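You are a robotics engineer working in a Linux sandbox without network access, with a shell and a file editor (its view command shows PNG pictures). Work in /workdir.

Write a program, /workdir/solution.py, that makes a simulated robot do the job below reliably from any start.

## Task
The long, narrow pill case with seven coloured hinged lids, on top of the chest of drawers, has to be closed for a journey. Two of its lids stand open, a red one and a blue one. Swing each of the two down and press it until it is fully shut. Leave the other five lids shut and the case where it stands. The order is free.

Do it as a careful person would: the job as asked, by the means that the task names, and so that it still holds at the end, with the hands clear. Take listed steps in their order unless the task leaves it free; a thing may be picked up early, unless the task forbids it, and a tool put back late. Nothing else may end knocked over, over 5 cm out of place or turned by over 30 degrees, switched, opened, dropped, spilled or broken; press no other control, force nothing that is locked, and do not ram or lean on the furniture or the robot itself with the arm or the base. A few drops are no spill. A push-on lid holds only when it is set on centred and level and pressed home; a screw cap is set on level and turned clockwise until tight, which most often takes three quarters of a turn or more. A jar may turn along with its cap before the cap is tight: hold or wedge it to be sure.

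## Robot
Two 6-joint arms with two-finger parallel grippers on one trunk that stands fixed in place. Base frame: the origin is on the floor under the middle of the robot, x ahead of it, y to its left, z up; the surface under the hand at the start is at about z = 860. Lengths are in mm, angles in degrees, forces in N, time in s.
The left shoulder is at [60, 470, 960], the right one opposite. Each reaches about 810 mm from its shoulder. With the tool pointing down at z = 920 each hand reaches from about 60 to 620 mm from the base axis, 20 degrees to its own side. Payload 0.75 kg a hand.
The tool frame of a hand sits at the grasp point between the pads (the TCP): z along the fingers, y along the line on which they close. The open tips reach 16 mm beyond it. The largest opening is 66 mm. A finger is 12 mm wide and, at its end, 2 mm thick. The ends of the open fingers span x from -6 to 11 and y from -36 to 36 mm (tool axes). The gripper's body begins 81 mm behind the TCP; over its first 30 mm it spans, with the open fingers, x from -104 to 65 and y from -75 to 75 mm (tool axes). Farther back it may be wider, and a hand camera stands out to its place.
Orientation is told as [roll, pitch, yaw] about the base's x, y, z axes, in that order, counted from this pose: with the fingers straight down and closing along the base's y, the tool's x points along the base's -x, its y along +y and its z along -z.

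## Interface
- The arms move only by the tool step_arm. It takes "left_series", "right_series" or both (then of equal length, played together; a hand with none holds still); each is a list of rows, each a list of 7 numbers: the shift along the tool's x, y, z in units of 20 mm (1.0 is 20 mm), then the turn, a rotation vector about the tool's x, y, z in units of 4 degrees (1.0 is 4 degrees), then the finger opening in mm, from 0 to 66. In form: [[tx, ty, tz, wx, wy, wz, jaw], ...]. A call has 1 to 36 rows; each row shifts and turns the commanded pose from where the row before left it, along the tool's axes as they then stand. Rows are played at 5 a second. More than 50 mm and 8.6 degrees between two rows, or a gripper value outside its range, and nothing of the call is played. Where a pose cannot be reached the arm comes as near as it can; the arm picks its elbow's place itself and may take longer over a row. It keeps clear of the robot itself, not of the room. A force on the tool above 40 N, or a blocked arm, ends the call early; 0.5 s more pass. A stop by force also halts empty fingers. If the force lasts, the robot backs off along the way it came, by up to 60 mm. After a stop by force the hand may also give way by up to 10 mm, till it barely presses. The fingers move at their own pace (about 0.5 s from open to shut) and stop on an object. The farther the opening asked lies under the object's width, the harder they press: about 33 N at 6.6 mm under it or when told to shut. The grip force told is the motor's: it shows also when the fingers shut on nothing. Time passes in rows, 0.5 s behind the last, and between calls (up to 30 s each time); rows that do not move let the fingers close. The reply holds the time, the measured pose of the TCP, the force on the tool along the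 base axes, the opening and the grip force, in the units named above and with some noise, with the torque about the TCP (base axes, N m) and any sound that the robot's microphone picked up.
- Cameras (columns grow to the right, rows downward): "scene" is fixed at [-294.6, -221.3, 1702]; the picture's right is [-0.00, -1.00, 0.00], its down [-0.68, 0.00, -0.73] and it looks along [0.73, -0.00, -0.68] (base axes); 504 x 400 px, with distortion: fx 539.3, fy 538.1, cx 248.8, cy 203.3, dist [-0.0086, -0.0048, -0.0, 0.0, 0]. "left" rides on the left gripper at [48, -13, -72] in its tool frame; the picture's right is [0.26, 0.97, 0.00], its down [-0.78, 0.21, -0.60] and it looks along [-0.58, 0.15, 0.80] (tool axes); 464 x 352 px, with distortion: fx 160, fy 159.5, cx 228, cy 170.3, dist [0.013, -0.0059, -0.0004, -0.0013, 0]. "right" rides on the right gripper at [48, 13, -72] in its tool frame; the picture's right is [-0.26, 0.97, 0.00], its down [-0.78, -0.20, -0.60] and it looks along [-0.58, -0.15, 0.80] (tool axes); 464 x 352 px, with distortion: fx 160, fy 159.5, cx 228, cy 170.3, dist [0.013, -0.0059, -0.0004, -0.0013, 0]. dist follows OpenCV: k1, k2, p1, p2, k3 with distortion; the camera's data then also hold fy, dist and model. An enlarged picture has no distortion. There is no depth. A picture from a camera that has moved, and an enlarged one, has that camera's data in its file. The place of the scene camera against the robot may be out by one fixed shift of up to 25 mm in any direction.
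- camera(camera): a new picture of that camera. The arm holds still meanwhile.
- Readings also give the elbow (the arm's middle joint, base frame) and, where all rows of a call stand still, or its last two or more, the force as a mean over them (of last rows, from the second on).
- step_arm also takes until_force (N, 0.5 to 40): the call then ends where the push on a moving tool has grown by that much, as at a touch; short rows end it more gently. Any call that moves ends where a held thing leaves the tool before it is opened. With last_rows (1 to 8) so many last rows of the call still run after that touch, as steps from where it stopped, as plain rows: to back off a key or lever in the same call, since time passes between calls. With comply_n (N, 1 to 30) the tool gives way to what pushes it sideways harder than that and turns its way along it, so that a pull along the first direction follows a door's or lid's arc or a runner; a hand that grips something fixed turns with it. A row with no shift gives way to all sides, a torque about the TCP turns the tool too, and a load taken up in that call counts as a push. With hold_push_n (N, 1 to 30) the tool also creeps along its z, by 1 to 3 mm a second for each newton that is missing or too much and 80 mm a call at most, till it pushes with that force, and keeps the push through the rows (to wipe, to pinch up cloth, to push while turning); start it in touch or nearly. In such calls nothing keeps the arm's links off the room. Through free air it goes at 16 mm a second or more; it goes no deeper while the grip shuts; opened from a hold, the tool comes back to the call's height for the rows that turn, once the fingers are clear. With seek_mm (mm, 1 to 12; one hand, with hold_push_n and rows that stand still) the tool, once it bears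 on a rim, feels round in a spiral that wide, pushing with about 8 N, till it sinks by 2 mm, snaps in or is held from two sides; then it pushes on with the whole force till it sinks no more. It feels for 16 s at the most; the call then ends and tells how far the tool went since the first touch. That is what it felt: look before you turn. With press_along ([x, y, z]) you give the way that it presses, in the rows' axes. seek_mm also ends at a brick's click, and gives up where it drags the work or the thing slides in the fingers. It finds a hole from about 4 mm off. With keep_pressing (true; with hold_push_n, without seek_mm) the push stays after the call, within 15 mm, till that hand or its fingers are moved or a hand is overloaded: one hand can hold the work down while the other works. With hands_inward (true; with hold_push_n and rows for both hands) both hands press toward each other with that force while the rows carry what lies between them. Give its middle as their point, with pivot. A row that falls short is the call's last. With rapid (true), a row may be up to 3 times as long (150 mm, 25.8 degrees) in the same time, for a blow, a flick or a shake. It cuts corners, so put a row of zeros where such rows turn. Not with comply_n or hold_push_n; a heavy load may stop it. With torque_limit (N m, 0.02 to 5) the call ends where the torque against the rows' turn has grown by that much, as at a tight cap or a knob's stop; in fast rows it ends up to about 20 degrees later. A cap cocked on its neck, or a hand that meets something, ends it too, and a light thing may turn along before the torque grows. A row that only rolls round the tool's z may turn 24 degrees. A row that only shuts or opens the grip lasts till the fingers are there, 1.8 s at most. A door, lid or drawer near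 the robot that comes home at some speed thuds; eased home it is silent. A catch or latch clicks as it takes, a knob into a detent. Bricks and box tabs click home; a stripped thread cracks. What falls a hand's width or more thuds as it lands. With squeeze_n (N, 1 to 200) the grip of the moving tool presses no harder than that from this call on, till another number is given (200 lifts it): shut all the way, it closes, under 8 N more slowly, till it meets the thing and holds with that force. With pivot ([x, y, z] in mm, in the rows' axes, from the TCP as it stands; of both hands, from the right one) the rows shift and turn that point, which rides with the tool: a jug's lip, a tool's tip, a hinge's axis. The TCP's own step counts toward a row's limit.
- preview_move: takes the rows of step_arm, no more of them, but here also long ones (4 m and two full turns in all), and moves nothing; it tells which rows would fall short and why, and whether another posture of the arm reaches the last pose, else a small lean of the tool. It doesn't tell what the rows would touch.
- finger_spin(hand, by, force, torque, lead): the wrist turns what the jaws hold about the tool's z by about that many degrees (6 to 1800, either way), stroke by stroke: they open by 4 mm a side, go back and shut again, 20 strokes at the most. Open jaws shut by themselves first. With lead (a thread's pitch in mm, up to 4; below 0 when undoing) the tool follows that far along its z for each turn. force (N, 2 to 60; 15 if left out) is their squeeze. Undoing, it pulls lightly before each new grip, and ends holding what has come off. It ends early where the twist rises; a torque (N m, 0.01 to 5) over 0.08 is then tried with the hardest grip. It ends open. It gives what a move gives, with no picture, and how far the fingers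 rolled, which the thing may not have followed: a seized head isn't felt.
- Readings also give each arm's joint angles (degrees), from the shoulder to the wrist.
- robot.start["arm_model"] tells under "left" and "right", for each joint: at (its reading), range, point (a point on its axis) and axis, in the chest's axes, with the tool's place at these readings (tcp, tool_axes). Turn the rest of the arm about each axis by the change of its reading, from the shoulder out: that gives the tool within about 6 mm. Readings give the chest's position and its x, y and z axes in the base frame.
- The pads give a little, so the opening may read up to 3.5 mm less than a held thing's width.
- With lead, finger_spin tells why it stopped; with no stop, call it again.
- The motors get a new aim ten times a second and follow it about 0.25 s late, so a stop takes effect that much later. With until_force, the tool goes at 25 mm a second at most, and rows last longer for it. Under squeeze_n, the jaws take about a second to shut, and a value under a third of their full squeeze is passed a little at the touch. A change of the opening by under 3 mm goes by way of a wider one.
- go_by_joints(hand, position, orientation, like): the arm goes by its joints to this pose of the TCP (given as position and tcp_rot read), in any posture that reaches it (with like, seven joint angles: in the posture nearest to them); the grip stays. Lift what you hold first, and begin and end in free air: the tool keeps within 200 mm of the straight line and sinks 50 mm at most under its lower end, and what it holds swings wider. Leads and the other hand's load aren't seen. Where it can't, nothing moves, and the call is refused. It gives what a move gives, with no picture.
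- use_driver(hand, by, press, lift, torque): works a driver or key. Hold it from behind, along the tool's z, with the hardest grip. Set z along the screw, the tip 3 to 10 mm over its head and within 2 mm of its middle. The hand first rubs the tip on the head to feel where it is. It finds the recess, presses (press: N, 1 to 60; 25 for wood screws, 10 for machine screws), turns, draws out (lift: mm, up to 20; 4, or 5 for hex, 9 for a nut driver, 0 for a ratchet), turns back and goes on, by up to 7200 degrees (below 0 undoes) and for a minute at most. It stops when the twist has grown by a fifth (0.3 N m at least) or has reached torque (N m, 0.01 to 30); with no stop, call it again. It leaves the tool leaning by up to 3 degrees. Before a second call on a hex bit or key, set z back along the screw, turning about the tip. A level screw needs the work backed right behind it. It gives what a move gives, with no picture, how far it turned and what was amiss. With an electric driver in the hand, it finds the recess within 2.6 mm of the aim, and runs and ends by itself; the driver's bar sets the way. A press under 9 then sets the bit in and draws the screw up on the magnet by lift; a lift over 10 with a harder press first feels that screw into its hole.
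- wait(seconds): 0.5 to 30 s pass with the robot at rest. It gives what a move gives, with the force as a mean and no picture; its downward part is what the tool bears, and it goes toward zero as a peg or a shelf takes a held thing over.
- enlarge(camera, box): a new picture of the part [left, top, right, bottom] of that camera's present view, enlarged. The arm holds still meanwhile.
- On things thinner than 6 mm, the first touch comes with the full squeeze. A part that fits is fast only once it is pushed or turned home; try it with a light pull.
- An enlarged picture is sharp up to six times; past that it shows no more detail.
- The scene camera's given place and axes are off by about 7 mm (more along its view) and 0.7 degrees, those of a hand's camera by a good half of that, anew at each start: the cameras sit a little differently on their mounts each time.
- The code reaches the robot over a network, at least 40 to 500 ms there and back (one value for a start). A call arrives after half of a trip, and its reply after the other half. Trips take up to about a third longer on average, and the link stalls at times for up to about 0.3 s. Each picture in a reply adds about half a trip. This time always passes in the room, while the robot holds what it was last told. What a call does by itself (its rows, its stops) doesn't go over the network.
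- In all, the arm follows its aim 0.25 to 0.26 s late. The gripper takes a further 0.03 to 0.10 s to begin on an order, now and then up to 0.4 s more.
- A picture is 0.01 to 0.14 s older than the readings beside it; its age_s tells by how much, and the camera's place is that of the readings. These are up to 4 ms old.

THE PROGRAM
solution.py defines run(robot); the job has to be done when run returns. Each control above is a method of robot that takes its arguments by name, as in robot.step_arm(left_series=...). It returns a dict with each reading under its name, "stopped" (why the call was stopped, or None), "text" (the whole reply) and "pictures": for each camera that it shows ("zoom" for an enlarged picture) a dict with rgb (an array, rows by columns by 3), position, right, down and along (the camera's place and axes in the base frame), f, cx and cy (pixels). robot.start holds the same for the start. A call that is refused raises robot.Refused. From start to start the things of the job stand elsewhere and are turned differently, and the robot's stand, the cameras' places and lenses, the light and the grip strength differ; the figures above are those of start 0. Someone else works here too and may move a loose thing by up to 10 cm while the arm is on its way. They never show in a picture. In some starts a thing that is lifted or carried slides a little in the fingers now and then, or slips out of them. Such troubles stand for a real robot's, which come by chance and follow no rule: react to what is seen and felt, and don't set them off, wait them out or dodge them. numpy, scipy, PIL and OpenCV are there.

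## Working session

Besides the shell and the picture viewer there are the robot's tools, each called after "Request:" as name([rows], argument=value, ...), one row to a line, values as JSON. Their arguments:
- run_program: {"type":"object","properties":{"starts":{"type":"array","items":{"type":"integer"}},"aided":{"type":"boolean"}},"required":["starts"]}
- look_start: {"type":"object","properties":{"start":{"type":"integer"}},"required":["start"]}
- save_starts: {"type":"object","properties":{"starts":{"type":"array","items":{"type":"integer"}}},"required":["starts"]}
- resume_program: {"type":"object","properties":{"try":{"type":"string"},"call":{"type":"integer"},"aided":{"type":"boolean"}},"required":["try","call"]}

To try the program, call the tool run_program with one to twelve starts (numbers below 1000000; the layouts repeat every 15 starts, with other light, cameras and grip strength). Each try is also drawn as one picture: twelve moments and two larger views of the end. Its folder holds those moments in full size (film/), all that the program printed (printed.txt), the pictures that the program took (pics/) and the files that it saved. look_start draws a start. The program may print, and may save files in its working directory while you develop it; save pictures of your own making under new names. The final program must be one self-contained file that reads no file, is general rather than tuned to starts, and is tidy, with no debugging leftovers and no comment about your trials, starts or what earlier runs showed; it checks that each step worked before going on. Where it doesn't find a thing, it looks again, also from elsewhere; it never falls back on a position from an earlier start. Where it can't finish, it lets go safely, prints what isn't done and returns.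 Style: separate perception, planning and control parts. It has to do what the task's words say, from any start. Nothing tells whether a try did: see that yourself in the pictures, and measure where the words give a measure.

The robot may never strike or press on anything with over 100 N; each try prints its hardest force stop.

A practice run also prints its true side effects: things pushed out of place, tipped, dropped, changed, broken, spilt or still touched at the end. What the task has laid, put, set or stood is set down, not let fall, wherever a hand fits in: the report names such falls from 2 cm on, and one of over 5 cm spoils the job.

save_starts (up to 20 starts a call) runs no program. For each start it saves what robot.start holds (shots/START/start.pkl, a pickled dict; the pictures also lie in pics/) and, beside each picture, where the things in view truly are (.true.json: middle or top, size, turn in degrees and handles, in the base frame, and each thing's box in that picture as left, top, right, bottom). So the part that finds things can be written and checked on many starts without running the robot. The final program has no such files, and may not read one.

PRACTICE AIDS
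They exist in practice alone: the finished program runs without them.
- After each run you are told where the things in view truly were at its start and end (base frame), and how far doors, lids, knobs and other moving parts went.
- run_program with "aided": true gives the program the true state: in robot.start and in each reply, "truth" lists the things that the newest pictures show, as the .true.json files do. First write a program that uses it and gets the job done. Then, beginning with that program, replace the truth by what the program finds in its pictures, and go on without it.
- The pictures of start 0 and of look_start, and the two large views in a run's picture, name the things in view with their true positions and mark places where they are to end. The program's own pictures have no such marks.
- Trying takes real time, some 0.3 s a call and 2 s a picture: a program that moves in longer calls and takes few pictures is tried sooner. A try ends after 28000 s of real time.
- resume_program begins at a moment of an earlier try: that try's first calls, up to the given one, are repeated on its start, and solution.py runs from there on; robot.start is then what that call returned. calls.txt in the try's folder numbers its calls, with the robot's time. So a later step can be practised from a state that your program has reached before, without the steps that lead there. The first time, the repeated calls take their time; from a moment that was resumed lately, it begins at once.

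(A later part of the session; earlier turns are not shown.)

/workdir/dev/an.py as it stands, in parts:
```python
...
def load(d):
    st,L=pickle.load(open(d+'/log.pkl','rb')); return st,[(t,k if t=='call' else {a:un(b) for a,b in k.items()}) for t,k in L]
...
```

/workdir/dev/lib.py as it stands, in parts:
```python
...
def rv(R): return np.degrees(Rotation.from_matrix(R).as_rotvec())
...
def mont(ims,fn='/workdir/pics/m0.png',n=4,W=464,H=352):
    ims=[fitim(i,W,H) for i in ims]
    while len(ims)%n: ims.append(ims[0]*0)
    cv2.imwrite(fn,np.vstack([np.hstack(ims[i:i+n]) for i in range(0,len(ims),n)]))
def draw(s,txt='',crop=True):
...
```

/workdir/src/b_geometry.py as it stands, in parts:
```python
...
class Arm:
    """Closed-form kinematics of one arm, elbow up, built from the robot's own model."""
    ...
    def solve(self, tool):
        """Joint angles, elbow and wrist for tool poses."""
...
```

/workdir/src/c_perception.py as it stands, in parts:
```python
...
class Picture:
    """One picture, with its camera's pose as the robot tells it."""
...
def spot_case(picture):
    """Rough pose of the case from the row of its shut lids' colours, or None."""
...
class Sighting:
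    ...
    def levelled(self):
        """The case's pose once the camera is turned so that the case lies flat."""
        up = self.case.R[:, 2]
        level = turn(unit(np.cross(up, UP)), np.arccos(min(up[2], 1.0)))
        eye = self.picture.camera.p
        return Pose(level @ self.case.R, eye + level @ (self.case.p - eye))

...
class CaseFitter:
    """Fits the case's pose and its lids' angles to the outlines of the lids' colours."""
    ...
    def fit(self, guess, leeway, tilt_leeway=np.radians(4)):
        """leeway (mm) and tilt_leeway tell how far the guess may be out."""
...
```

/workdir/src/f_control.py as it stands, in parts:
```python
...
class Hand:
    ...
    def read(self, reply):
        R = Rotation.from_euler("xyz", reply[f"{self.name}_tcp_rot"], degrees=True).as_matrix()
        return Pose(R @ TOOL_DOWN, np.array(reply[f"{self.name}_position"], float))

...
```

```bash
cd /workdir; python dev/an.py 008_start12 -v | sed -n '27,100p' | cut -c1-120; cat > dev/t5.py <<'E'
exec(open('/workdir/dev/an.py').read().split("if __name__")[0])
ims=[]
for d in sys.argv[1:]:
    st,L=load(glob.glob(f'/workdir/runs/{d}')[0])
    for i,(t,k) in enumerate(L):
        if t=='sight' and k['sighting'] is None:
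            j=i-1
            while L[j][0]=='call' and L[j][1]['name']=='enlarge': j-=1
            whole=Picture(L[j][1]['reply']['pictures'][k['camera']]); g=spot_case(whole)
            ims.append(whole.rgb[:,:,::-1].astype('u1'))
            for m,guess in zip(range(j+1,i),filter(None,(g,k['expected']))):
                P=Picture(L[m][1]['reply']['pictures']['zoom'],whole.balance); S=CaseFitter(P).fit(guess,14,np.radians(3.5))
                print(d,i,k['camera'],'spot' if guess is g else 'exp',guess.p,None if S is None else (S.support,S.levelled().p,rv(S.case.R)))
                if S and m==i-1: ims.append(draw(S,d))
if ims: mont(ims,n=3)
E
python dev/t5.py 008_start9 008_start12
```

```text
   [  0.4 -31.3   5. ] [  0.4 -31.2   6.9] [-0.   0.1  1.9] press fz 5 [-1.9  0.1]
   [  0.4 -31.3   2. ] [  0.2 -30.6   5.9] [-0.2  0.7  3.8] press fz 7 [-1.9  0.1]
   [ 62.1 -15.5 119.4] [ 60.9 -17.7 120. ] [-1.2 -2.3  0.6]  [-1.9  0.7]
sight right [  0.4 110.1] [1.4 1.6] [1.  0.6 0.8 1.  0.6 0.  0. ]
sight right [ 72. 109.] [85.9  1.1] [0.  0.4 0.8 1.  1.  1.  1. ]
sight right [  0. 110.] [85.9  1.3] [0.  0.3 0.8 1.  1.  1.  1. ]
   [-22.7  16.7  72.6] [-22.9  15.2  75. ] [-0.3 -1.4  2.4]  [-2.   0.4]
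   [-19.2   1.9  74.6] [-19.    1.8  71.8] [ 0.2 -0.1 -2.9]  [-2.5  0.4]
   [-19.2   1.9  74.6] [-19.5   1.7  75.4] [-0.3 -0.2  0.8]  [-2.3  0.4]
   [-22.7  16.7  72.6] [-22.8  17.3  71.5] [-0.2  0.7 -1.2]  [-2.3  0.5]
   [-17.1  22.3  59. ] [-16.9  21.9  53.5] [ 0.2 -0.3 -5.5]  [-2.3  0.4]
   [-17.1  22.3  59. ] [-15.9  23.4  65.8] [1.2 1.2 6.8]  [-2.4  0.4]
   [-22.7  16.7  72.6] [-24.4  20.1  75.3] [-1.8  3.4  2.7]  [-2.4  0.4]
   [ -2.9 -14.  123.7] [ -5.  -15.5 125.9] [-2.2 -1.5  2.2]  [-2.   0.4]
   [-63.8 -85.3 234.4] [-63.6 -86.9 229.5] [ 0.2 -1.6 -4.9]  [-2.   0.5]
sight right [ 70.  108.6] [85.9  1. ] [0.  0.5 0.8 1.  1.  1.  1. ]
sight right [  0.  110.1] [85.9  1.3] [0.  0.3 0.8 1.  1.  1.  1. ]
   [-22.6  16.8  72.6] [-20.2  18.6  72. ] [ 2.4  1.8 -0.6]  [-1.6  0.3]
   [-19.1   2.   74.6] [-20.1   5.8  72.1] [-1.   3.9 -2.5]  [-2.7  0.3]
   [-19.1   2.   74.6] [-19.3   0.3  75. ] [-0.1 -1.7  0.4]  [-2.3  0.3]
   [-22.6  16.8  72.6] [-22.6  14.2  70.7] [ 0.  -2.6 -2. ]  [-2.3  0.5]
   [-22.6  16.8  72.6] [-21.4  18.   72.4] [ 1.2  1.2 -0.2]  [-2.3  0.2]
   [-17.1  22.4  59. ] [-16.6  22.4  57.8] [ 0.4 -0.  -1.2]  [-2.3  0.1]
   [-11.5  27.9  45.3] [-12.2  26.8  45.5] [-0.7 -1.1  0.2]  [-2.3  0.2]
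   [-6.7 32.7 33.6] [-8.1 32.8 34. ] [-1.4  0.1  0.4]  [-2.3  0.2]
   [-5.  25.3 34.6] [-3.9 27.  34.7] [1.1 1.7 0.1]  [-2.6  0.2]
   [-3.2 17.9 35.6] [-2.8 18.5 37.5] [0.4 0.6 1.9]  [-2.4  0.2]
   [-1.5 10.5 36.6] [-3.6 10.4 41.3] [-2.1 -0.1  4.6]  [-1.8  0.2]
   [-1.5 10.5 36.6] [-1.9 12.  39.6] [-0.4  1.5  3. ]  [-1.8  0.2]
   [ 0.3  3.1 37.6] [-1.7  3.6 41.4] [-2.   0.5  3.8]  [-1.8  0.2]
   [ 0.3  3.1 37.6] [-1.9  2.3 41.8] [-2.2 -0.8  4.1]  [-1.   0.2]
   [ 0.3 -5.3 37.1] [-1.4 -6.8 39.6] [-1.7 -1.5  2.6]  [-0.4  0.2]
   [  0.3 -13.   34. ] [  1.5 -14.3  28.4] [ 1.2 -1.4 -5.6]  [-1.1  0.2]
   [  0.3 -13.   34. ] [  2.3 -13.7  26.7] [ 2.  -0.8 -7.3]  [-1.9  0.2]
   [  0.3 -19.5  29.4] [  1.2 -18.5  27.9] [ 1.   1.1 -1.5]  [-2.2  0.2]
   [  0.3 -24.8  23.6] [  0.7 -25.5  24.4] [ 0.4 -0.7  0.8]  [-1.9  0.2]
   [  0.3 -28.5  16.9] [ -0.3 -28.7  17.8] [-0.6 -0.1  0.9]  [-1.8  0.2]
   [  0.3 -30.6   9.7] [  1.2 -30.9   9.9] [ 0.9 -0.2  0.2]  [-1.8  0.4]
   [  0.3 -30.9   5.4] [  0.9 -31.4   7.7] [ 0.6 -0.5  2.4] press fz 4 [-1.8  0.4]
   [  0.3 -30.9   2.4] [  0.3 -31.    5.4] [ 0.  -0.1  3.1] press fz 3 [-1.8  0.4]
   [ -2.8 -10.3 127.3] [  2.3 -11.  125.2] [ 5.1 -0.7 -2.2]  [-1.8  0.7]
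sight right None
   [-61.4 -89.9 239.8] [-64.5 -89.2 241.1] [-3.2  0.8  1.4]  [-2.3  0.7]
   [-670.   -65.5  236.1] [-673.9  -68.5  237.4] [-3.9 -3.   1.3]  [0.8 0.8]
   [ 132.4 -374.8  236.1] [ 131.1 -376.6  242.7] [-1.3 -1.8  6.6]  [-0.8  0.7]
sight scene [0.9 0.1] [1.5 1. ] [1.  0.3 1.  1.  1.  1.  1. ]
sight left [0.  0.1] [1.3 0.9] [1.  0.9 1.  1.  1.  1.  1. ]
sight right [-1.4  0.3] [1.2 1.1] [0.9 0.8 1.  1.  1.  1.  0.6]
sight right [-0.3  0.1] [0.9 0.8] [1.  0.4 0.8 1.  1.  1.  1. ]
sight right [ 1.7 -4.4] [2.9 3.7] [0.9 0.4 0.8 1.  1.  1.  0.8]
sight right [0.2 0.8] [1.9 1.9] [1.  0.4 0.8 1.  1.  1.  0.8]
sight right [-0.  -2.8] [1.5 2.7] [1.  0.7 0.8 1.  1.  1.  1. ]
sight right [-0.1 -4.6] [1.5 4.2] [0.9 0.8 0.8 1.  1.  1.  1. ]
   [ -5.  -23.8  71.6] [ -4.4 -24.8  70.2] [ 0.7 -1.  -1.5]  [-2.2  0.2]
   [ -5.  -28.7  67.5] [ -4.8 -28.3  63.9] [ 0.2  0.3 -3.5]  [-2.2  0.2]
   [ -5.  -28.7  67.5] [ -4.5 -27.3  71.6] [0.6 1.4 4.1]  [-2.2  0.2]
   [ -5.  -23.8  71.6] [ -5.5 -24.5  67.9] [-0.4 -0.7 -3.8]  [-2.2  0.4]
   [ -5.  -23.8  71.6] [ -4.6 -23.5  71.8] [0.4 0.3 0.2]  [-2.2  0.3]
   [ -3.1 -21.9  56.1] [ -2.4 -22.8  56.1] [ 0.7 -0.9 -0. ]  [-2.2  0.2]
   [ -1.2 -19.9  40.6] [ -0.9 -20.3  40. ] [ 0.3 -0.4 -0.6]  [-2.2  0.1]
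   [  0.5 -18.3  27.3] [ -0.4 -18.8  27.1] [-0.9 -0.5 -0.3]  [-2.2  0.5]
   [  0.5 -20.8  25.4] [  0.8 -19.8  27.8] [0.3 1.  2.4]  [-2.1  0.5]
   [  0.5 -23.2  23.2] [  1.9 -23.   23.9] [1.4 0.1 0.7]  [-2.   0.5]
   [  0.5 -25.3  20.7] [  1.5 -25.   19.9] [ 1.   0.3 -0.8]  [-2.   0.5]
   [  0.5 -27.1  18.1] [  0.7 -27.1  19.1] [0.2 0.  1. ]  [-2.   0.5]
   [  0.5 -28.7  15.3] [  0.3 -28.6  14.1] [-0.2  0.1 -1.2]  [-2.   0.5]
   [  0.5 -30.   12.4] [  0.3 -29.5  13.1] [-0.2  0.5  0.6]  [-2.1  0.5]
   [  0.5 -31.1   9.4] [  0.6 -31.5   8.6] [ 0.1 -0.4 -0.8]  [-2.1  0.5]
   [  0.5 -31.4   5. ] [  0.3 -32.    4.5] [-0.2 -0.6 -0.5] press fz 7 [-2.1  0.5]
   [  0.5 -31.4   2. ] [  0.8 -31.8   2.7] [ 0.3 -0.5  0.7] press fz 8 [-2.1  0.5]
   [  0.5 -31.4  -1. ] [  0.7 -31.6   2.4] [ 0.2 -0.2  3.4] press fz 12 [-2.1  0.5]
   [  0.5 -31.4  -4. ] [  0.6 -31.2   2.1] [0.1 0.1 6.1] press fz 17 [-2.1  0.5]
   [  0.5 -31.4  -7. ] [  0.5 -30.9   2.2] [0.  0.5 9.1] press fz 19 [-2.1  0.5]
   [  0.5 -31.4 -10. ] [  0.4 -30.5   2.1] [-0.1  0.9 12.1] press fz 22 [-2.1  0.5]
008_start9 127 right spot [414. -54. 860.] (array([0. , 0. , 0. , 0. , 0.4, 1. , 1. ]), array([410.6, -51.5, 851.5]), array([-1.3, -1.7, 10.4]))
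008_start9 127 right exp [406.3 -59.7 861.5] (array([0. , 0. , 0. , 0. , 0.4, 1. , 1. ]), array([410.7, -51.5, 851.8]), array([-1.3, -1.6, 10.3]))
008_start9 148 right spot [414. -54. 860.] (array([0. , 0. , 0. , 0. , 0.3, 1. , 1. ]), array([410.1, -50.8, 850.7]), array([-1.5, -1.8, 10.3]))
008_start9 148 right exp [407.  -60.1 861.5] (array([0. , 0. , 0. , 0. , 0.4, 1. , 1. ]), array([410.5, -51.2, 851.8]), array([-1.3, -1.6, 10.3]))
008_start12 227 right spot [ 528. -156.  860.] (array([0. , 0. , 0. , 0.2, 0.8, 1. , 1. ]), array([ 516.8, -152.1,  862.6]), array([  2. ,  -4.1, -72.3]))
008_start12 227 right exp [ 530.6 -154.9  864.9] (array([0. , 0. , 0. , 0.2, 0.7, 1. , 1. ]), array([ 517. , -152. ,  862.4]), array([  1.9,  -4.1, -72.3]))
```

View /workdir/pics/m0.png

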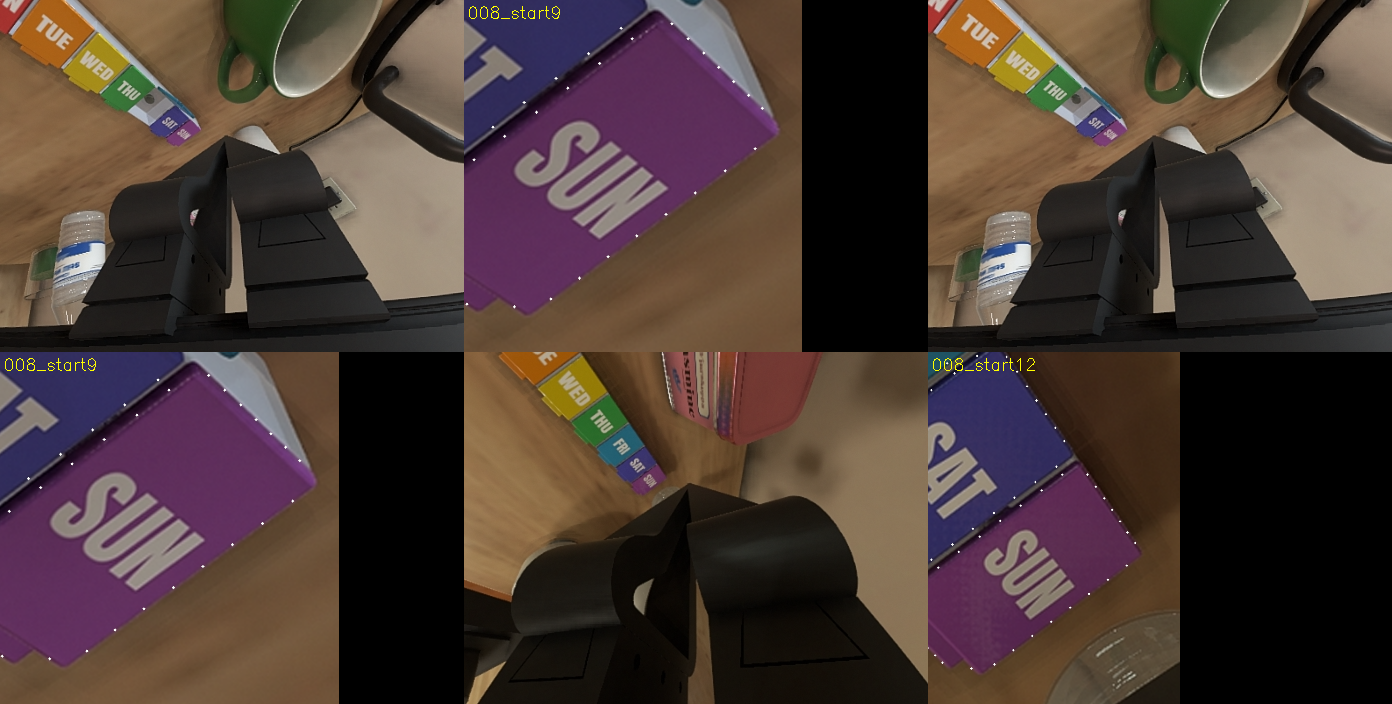

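```bash
cd /workdir; cat > dev/t6.py <<'E'
exec(open('/workdir/dev/an.py').read().split("if __name__")[0])
np.set_printoptions(precision=2)
st,L=load(glob.glob(f'/workdir/runs/{sys.argv[1]}')[0]); A=Arm('right',st); print(A.upper,A.fore,A.hand)
n=0; prev=None; on=False; cnt=0
for t,k in L:
    if t=='way': n+=1; on=n==int(sys.argv[2])
    if t=='call' and 'right_joint angles' in k['reply']: jr=np.array(k['reply']['right_joint angles'])[[0,1,3,4,5,6]]; F=k['reply']['right_wrist_force']
    if t=='move' and k['hand']=='right':
        q=np.degrees(A.solve(k['pose'])[0]); a=np.degrees(A.solve(k['aim'])[0]); w=np.degrees(A.solve(k['target'])[0])
        if on and prev is not None and cnt<int(sys.argv[3]): cnt+=1; print('dq',(q-prev[0])[[0,1,2,4]],'dread',(jr-prev[1])[[1,2]],'lead',(a-q)[[0,1,2,4]],'err',(q-w)[[1,2]],np.round(F))
        prev=q,jr
print(q)
E
python dev/t6.py 008_start12 3 22; python dev/t6.py 008_start3 2 24
```

```text
305.8802053092027 299.9946332853307 199.7092386445855
dq [ 0.73  8.13 -3.27 -5.04] dread [ 8.  -3.2] lead [ 0.22  0.27 -0.13 -0.68] err [ 0.27 -0.43] [-19. -18.  -4.]
dq [ 0.52 -3.24  5.77 -1.91] dread [-3.2  5.8] lead [ 0.31 -2.7   1.65 -0.93] err [ 1.06 -1.4 ] [20. 18.  4.]
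dq [ 0.13 -1.49  2.06 -0.46] dread [-1.4  1.9] lead [ 0.28 -2.26  0.99 -0.72] err [-0.44  0.65] [20. 19.  3.]
dq [-0.23  4.2  -6.69  2.43] dread [ 4.3 -6.8] lead [-0.19  0.53 -0.84  0.15] err [-0.26  0.71] [-19. -18.  -6.]
dq [-0.1   0.62 -1.24  0.26] dread [ 0.5 -1.1] lead [-0.14  0.17 -0.31 -0.14] err [ 0.36 -0.53] [-20. -19.  -5.]
dq [-0.83  0.78  1.22 -2.26] dread [0.8 1.2] lead [-0.02  0.13  0.92 -0.62] err [0.04 0.07] [4. 4. 6.]
dq [-0.67  1.1   0.27 -1.43] dread [1.1 0.3] lead [ 0.01  0.23  0.97 -0.87] err [-0.1  -0.05] [3. 4. 6.]
dq [-0.42  1.27  0.17 -1.7 ] dread [1.3 0.1] lead [-0.19  0.2   0.99 -0.86] err [ 0.02 -0.02] [-8. -7.  2.]
dq [-0.2  -1.75  3.06 -1.09] dread [-1.9  3.2] lead [-0.09 -2.58  1.49 -0.97] err [ 0.31 -0.5 ] [21. 20.  2.]
dq [ 0.09 -2.46  3.85 -1.44] dread [-2.5  4. ] lead [ 0.37 -2.36  1.43 -0.76] err [-0.21  0.06] [22. 18.  1.]
dq [ 0.39 -2.18  3.25 -1.03] dread [-2.   3.1] lead [ 0.17 -1.81  1.21 -0.53] err [-0.55  0.22] [19. 17.  3.]
dq [-0.22  0.56 -0.76  0.4 ] dread [ 0.5 -0.7] lead [-0.08  0.19  0.23 -0.31] err [ 0.01 -0.54] [-18. -15.  -3.]
dq [ 0.3  -1.8   2.81 -0.56] dread [-1.8  2.7] lead [-0.02 -1.78  1.87 -1.06] err [-0.02 -0.66] [17. 16.  4.]
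dq [ 0.04 -0.71  1.29 -1.03] dread [-0.7  1.3] lead [-0.31 -1.05  1.24 -0.57] err [-0.74  0.63] [17. 17.  7.]
dq [ 0.29 -1.61  3.16 -0.9 ] dread [-1.6  3. ] lead [-0.22 -0.39  0.53 -0.16] err [-0.65  0.71] [13. 12.  2.]
dq [-0.04  0.06  1.72  0.04] dread [0.  1.9] lead [-0.08 -1.13  1.01 -0.95] err [ 0.74 -0.48] [13. 12.  2.]
dq [ 0.04 -0.02  0.57 -0.67] dread [0.  0.5] lead [ 0.02 -1.85  0.93 -1.07] err [0.72 0.08] [18. 15. -1.]
dq [ 0.25 -1.38  2.28 -1.31] dread [-1.4  2.4] lead [ 0.13 -2.17  1.17 -1.08] err [ 0.32 -0.24] [17. 16.  1.]
dq [ 0.26 -1.16  2.64 -1.26] dread [-1.1  2.6] lead [ 0.21 -1.93  0.98 -1.04] err [-0.24  0.2 ] [18. 16. -1.]
dq [ 0.26 -0.09  1.53 -1.09] dread [-0.1  1.6] lead [ 0.18 -1.81  0.99 -1.05] err [-0.11 -0.01] [16. 15. -1.]
dq [ 0.03  0.02  1.73 -1.49] dread [0.  1.7] lead [ 0.21  0.43  0.49 -0.63] err [-0.24  0.5 ] [5. 4. 5.]
dq [ 0.06  0.08  0.3  -0.28] dread [0.1 0.2] lead [ 0.2   0.87 -0.15 -0.47] err [-0.43  0.39] [-1. -1.  4.]
[ 11.14 -17.63  89.87   0.22 106.79  11.51]
305.8122626710708 299.9958333043977 199.71146687158452
dq [ -0.18  15.62 -23.46   8.49] dread [ 15.5 -23.3] lead [-0.16  0.32 -0.57  0.39] err [ 0.46 -0.45] [-22. -20.  -6.]
dq [-1.38 -4.37  8.43 -3.31] dread [-4.2  8.1] lead [-0.15 -2.27  0.68 -0.61] err [0.65 0.  ] [21. 21.  3.]
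dq [-0.05 -0.61  0.21 -0.21] dread [-0.7  0.5] lead [-0.07 -2.31  0.47 -0.75] err [0.04 0.21] [12. 11. -2.]
dq [ 1.33  4.5  -8.54  3.8 ] dread [ 4.6 -8.8] lead [ 0.21  0.34 -0.22  0.02] err [-0.02 -0.35] [-21. -22.  -6.]
dq [ 0.02  0.44 -0.26 -0.08] dread [ 0.5 -0.3] lead [ 0.2  -0.08  1.07 -1.04] err [ 0.42 -0.6 ] [-3. -4.  4.]
dq [-0.47  2.93 -4.09 -0.  ] dread [ 2.7 -3.9] lead [ 0.13 -0.29  1.04 -1.09] err [ 0.2  -1.27] [-23. -21.  -6.]
dq [0.07 0.01 0.3  0.02] dread [0.  0.4] lead [ 0.33 -2.52  2.03 -1.16] err [ 0.21 -0.97] [19. 19.  1.]
dq [ 0.01  3.06 -2.86  1.18] dread [ 3.2 -3.1] lead [ 0.02 -0.03  0.63 -0.56] err [-0.26  0.42] [-24. -24.  -5.]
dq [-0.15  0.44 -0.88 -0.77] dread [ 0.4 -0.8] lead [ 0.06 -0.22  1.09 -0.96] err [ 0.19 -0.46] [4. 5. 4.]
dq [-0.01  3.7  -4.85  2.05] dread [ 3.6 -4.7] lead [-0.09 -0.6   1.75 -1.32] err [ 0.38 -0.66] [-24. -22.  -4.]
dq [-0.7  -2.94  6.31 -3.12] dread [-2.8  6.2] lead [-0.15 -3.38  2.78 -1.64] err [ 0.86 -0.74] [25. 26.  2.]
dq [-0.21 -1.11  1.44 -0.79] dread [-1.2  1.5] lead [-0.01 -3.12  2.08 -1.52] err [-0.26  0.7 ] [27. 27.  1.]
dq [-0.36 -2.4   4.17 -2.11] dread [-2.4  4.1] lead [-0.12 -3.24  2.29 -1.66] err [ 0.11 -0.2 ] [26. 25.  2.]
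dq [-0.81 -2.92  5.2  -2.8 ] dread [-2.9  5.3] lead [-0.07 -2.82  1.6  -1.  ] err [-0.41  0.69] [25. 21.  1.]
dq [-0.61 -2.25  4.06 -1.7 ] dread [-2.3  4.1] lead [-0.06 -2.3   0.67 -0.37] err [-0.52  0.93] [23. 21. -0.]
dq [-0.45 -1.48  2.82 -1.18] dread [-1.4  2.7] lead [-0.06 -2.26  0.62 -0.37] err [-0.05  0.05] [23. 21.  1.]
dq [-0.35 -1.62  3.51 -1.82] dread [-1.6  3.5] lead [-0.13 -2.13  0.42 -0.4 ] err [-0.12  0.2 ] [23. 20. -0.]
dq [-0.62 -1.16  2.89 -1.95] dread [-1.2  2.9] lead [ 0.04 -2.01  0.28 -0.31] err [-0.12  0.14] [22. 18. -0.]
dq [-0.16 -0.67  2.03 -1.11] dread [-0.7  2.1] lead [ 0.05 -2.    0.6  -0.85] err [-0.02 -0.32] [21. 18. -0.]
dq [-0.09 -0.3   2.43 -2.51] dread [-0.2  2.3] lead [-0.1  -2.06  0.45 -0.48] err [0.06 0.15] [21. 17. -0.]
dq [-0.52 -0.1   1.15 -0.93] dread [-0.2  1.2] lead [ 0.14 -2.03  0.55 -0.6 ] err [-0.03 -0.1 ] [20. 17. -1.]
dq [ 0.13 -0.04  0.64 -0.96] dread [0.  0.7] lead [ 0.43 -0.3   0.47 -0.43] err [-0.3   0.09] [9. 6. 3.]
dq [ 0.02  0.05 -0.09 -0.18] dread [0. 0.] lead [ 0.4  -0.16  0.8  -0.68] err [-0.44 -0.25] [6. 4. 4.]
dq [ 0.03 -0.01  0.28 -0.45] dread [0.  0.3] lead [ 0.37  0.05  0.75 -0.66] err [-0.65 -0.2 ] [6. 5. 4.]
[ 10.96 -16.8   89.22   0.3  105.38  11.03]
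```

```bash
cd /workdir; ls; ls src dev runs; wc -l src/*.py; cat dev/build.sh
```

```text
dev
pics
runs
shots
solution.py
src
start0
dev:
an.py
build.sh
exp1.py
exp_base.py
kin.py
lib.py
t1.py
t2.py
t3.py
t4.py
t5.py
t6.py
wrap.py

runs:
002_start12
003_start1
004_start0
005_start2
006_start12
006_start7
007_start1
008_start0
008_start11
008_start12
008_start3
008_start6
008_start9

src:
a_head.py
b_geometry.py
c_perception.py
d_space.py
e_planning.py
f_control.py
   17 src/a_head.py
  200 src/b_geometry.py
  366 src/c_perception.py
  163 src/d_space.py
  226 src/e_planning.py
  329 src/f_control.py
 1301 total
cd /workdir; if [ "$1" = final ]; then cat src/*.py > solution.py; else cat src/*.py dev/wrap.py > solution.py; fi; python -c "import solution"
```

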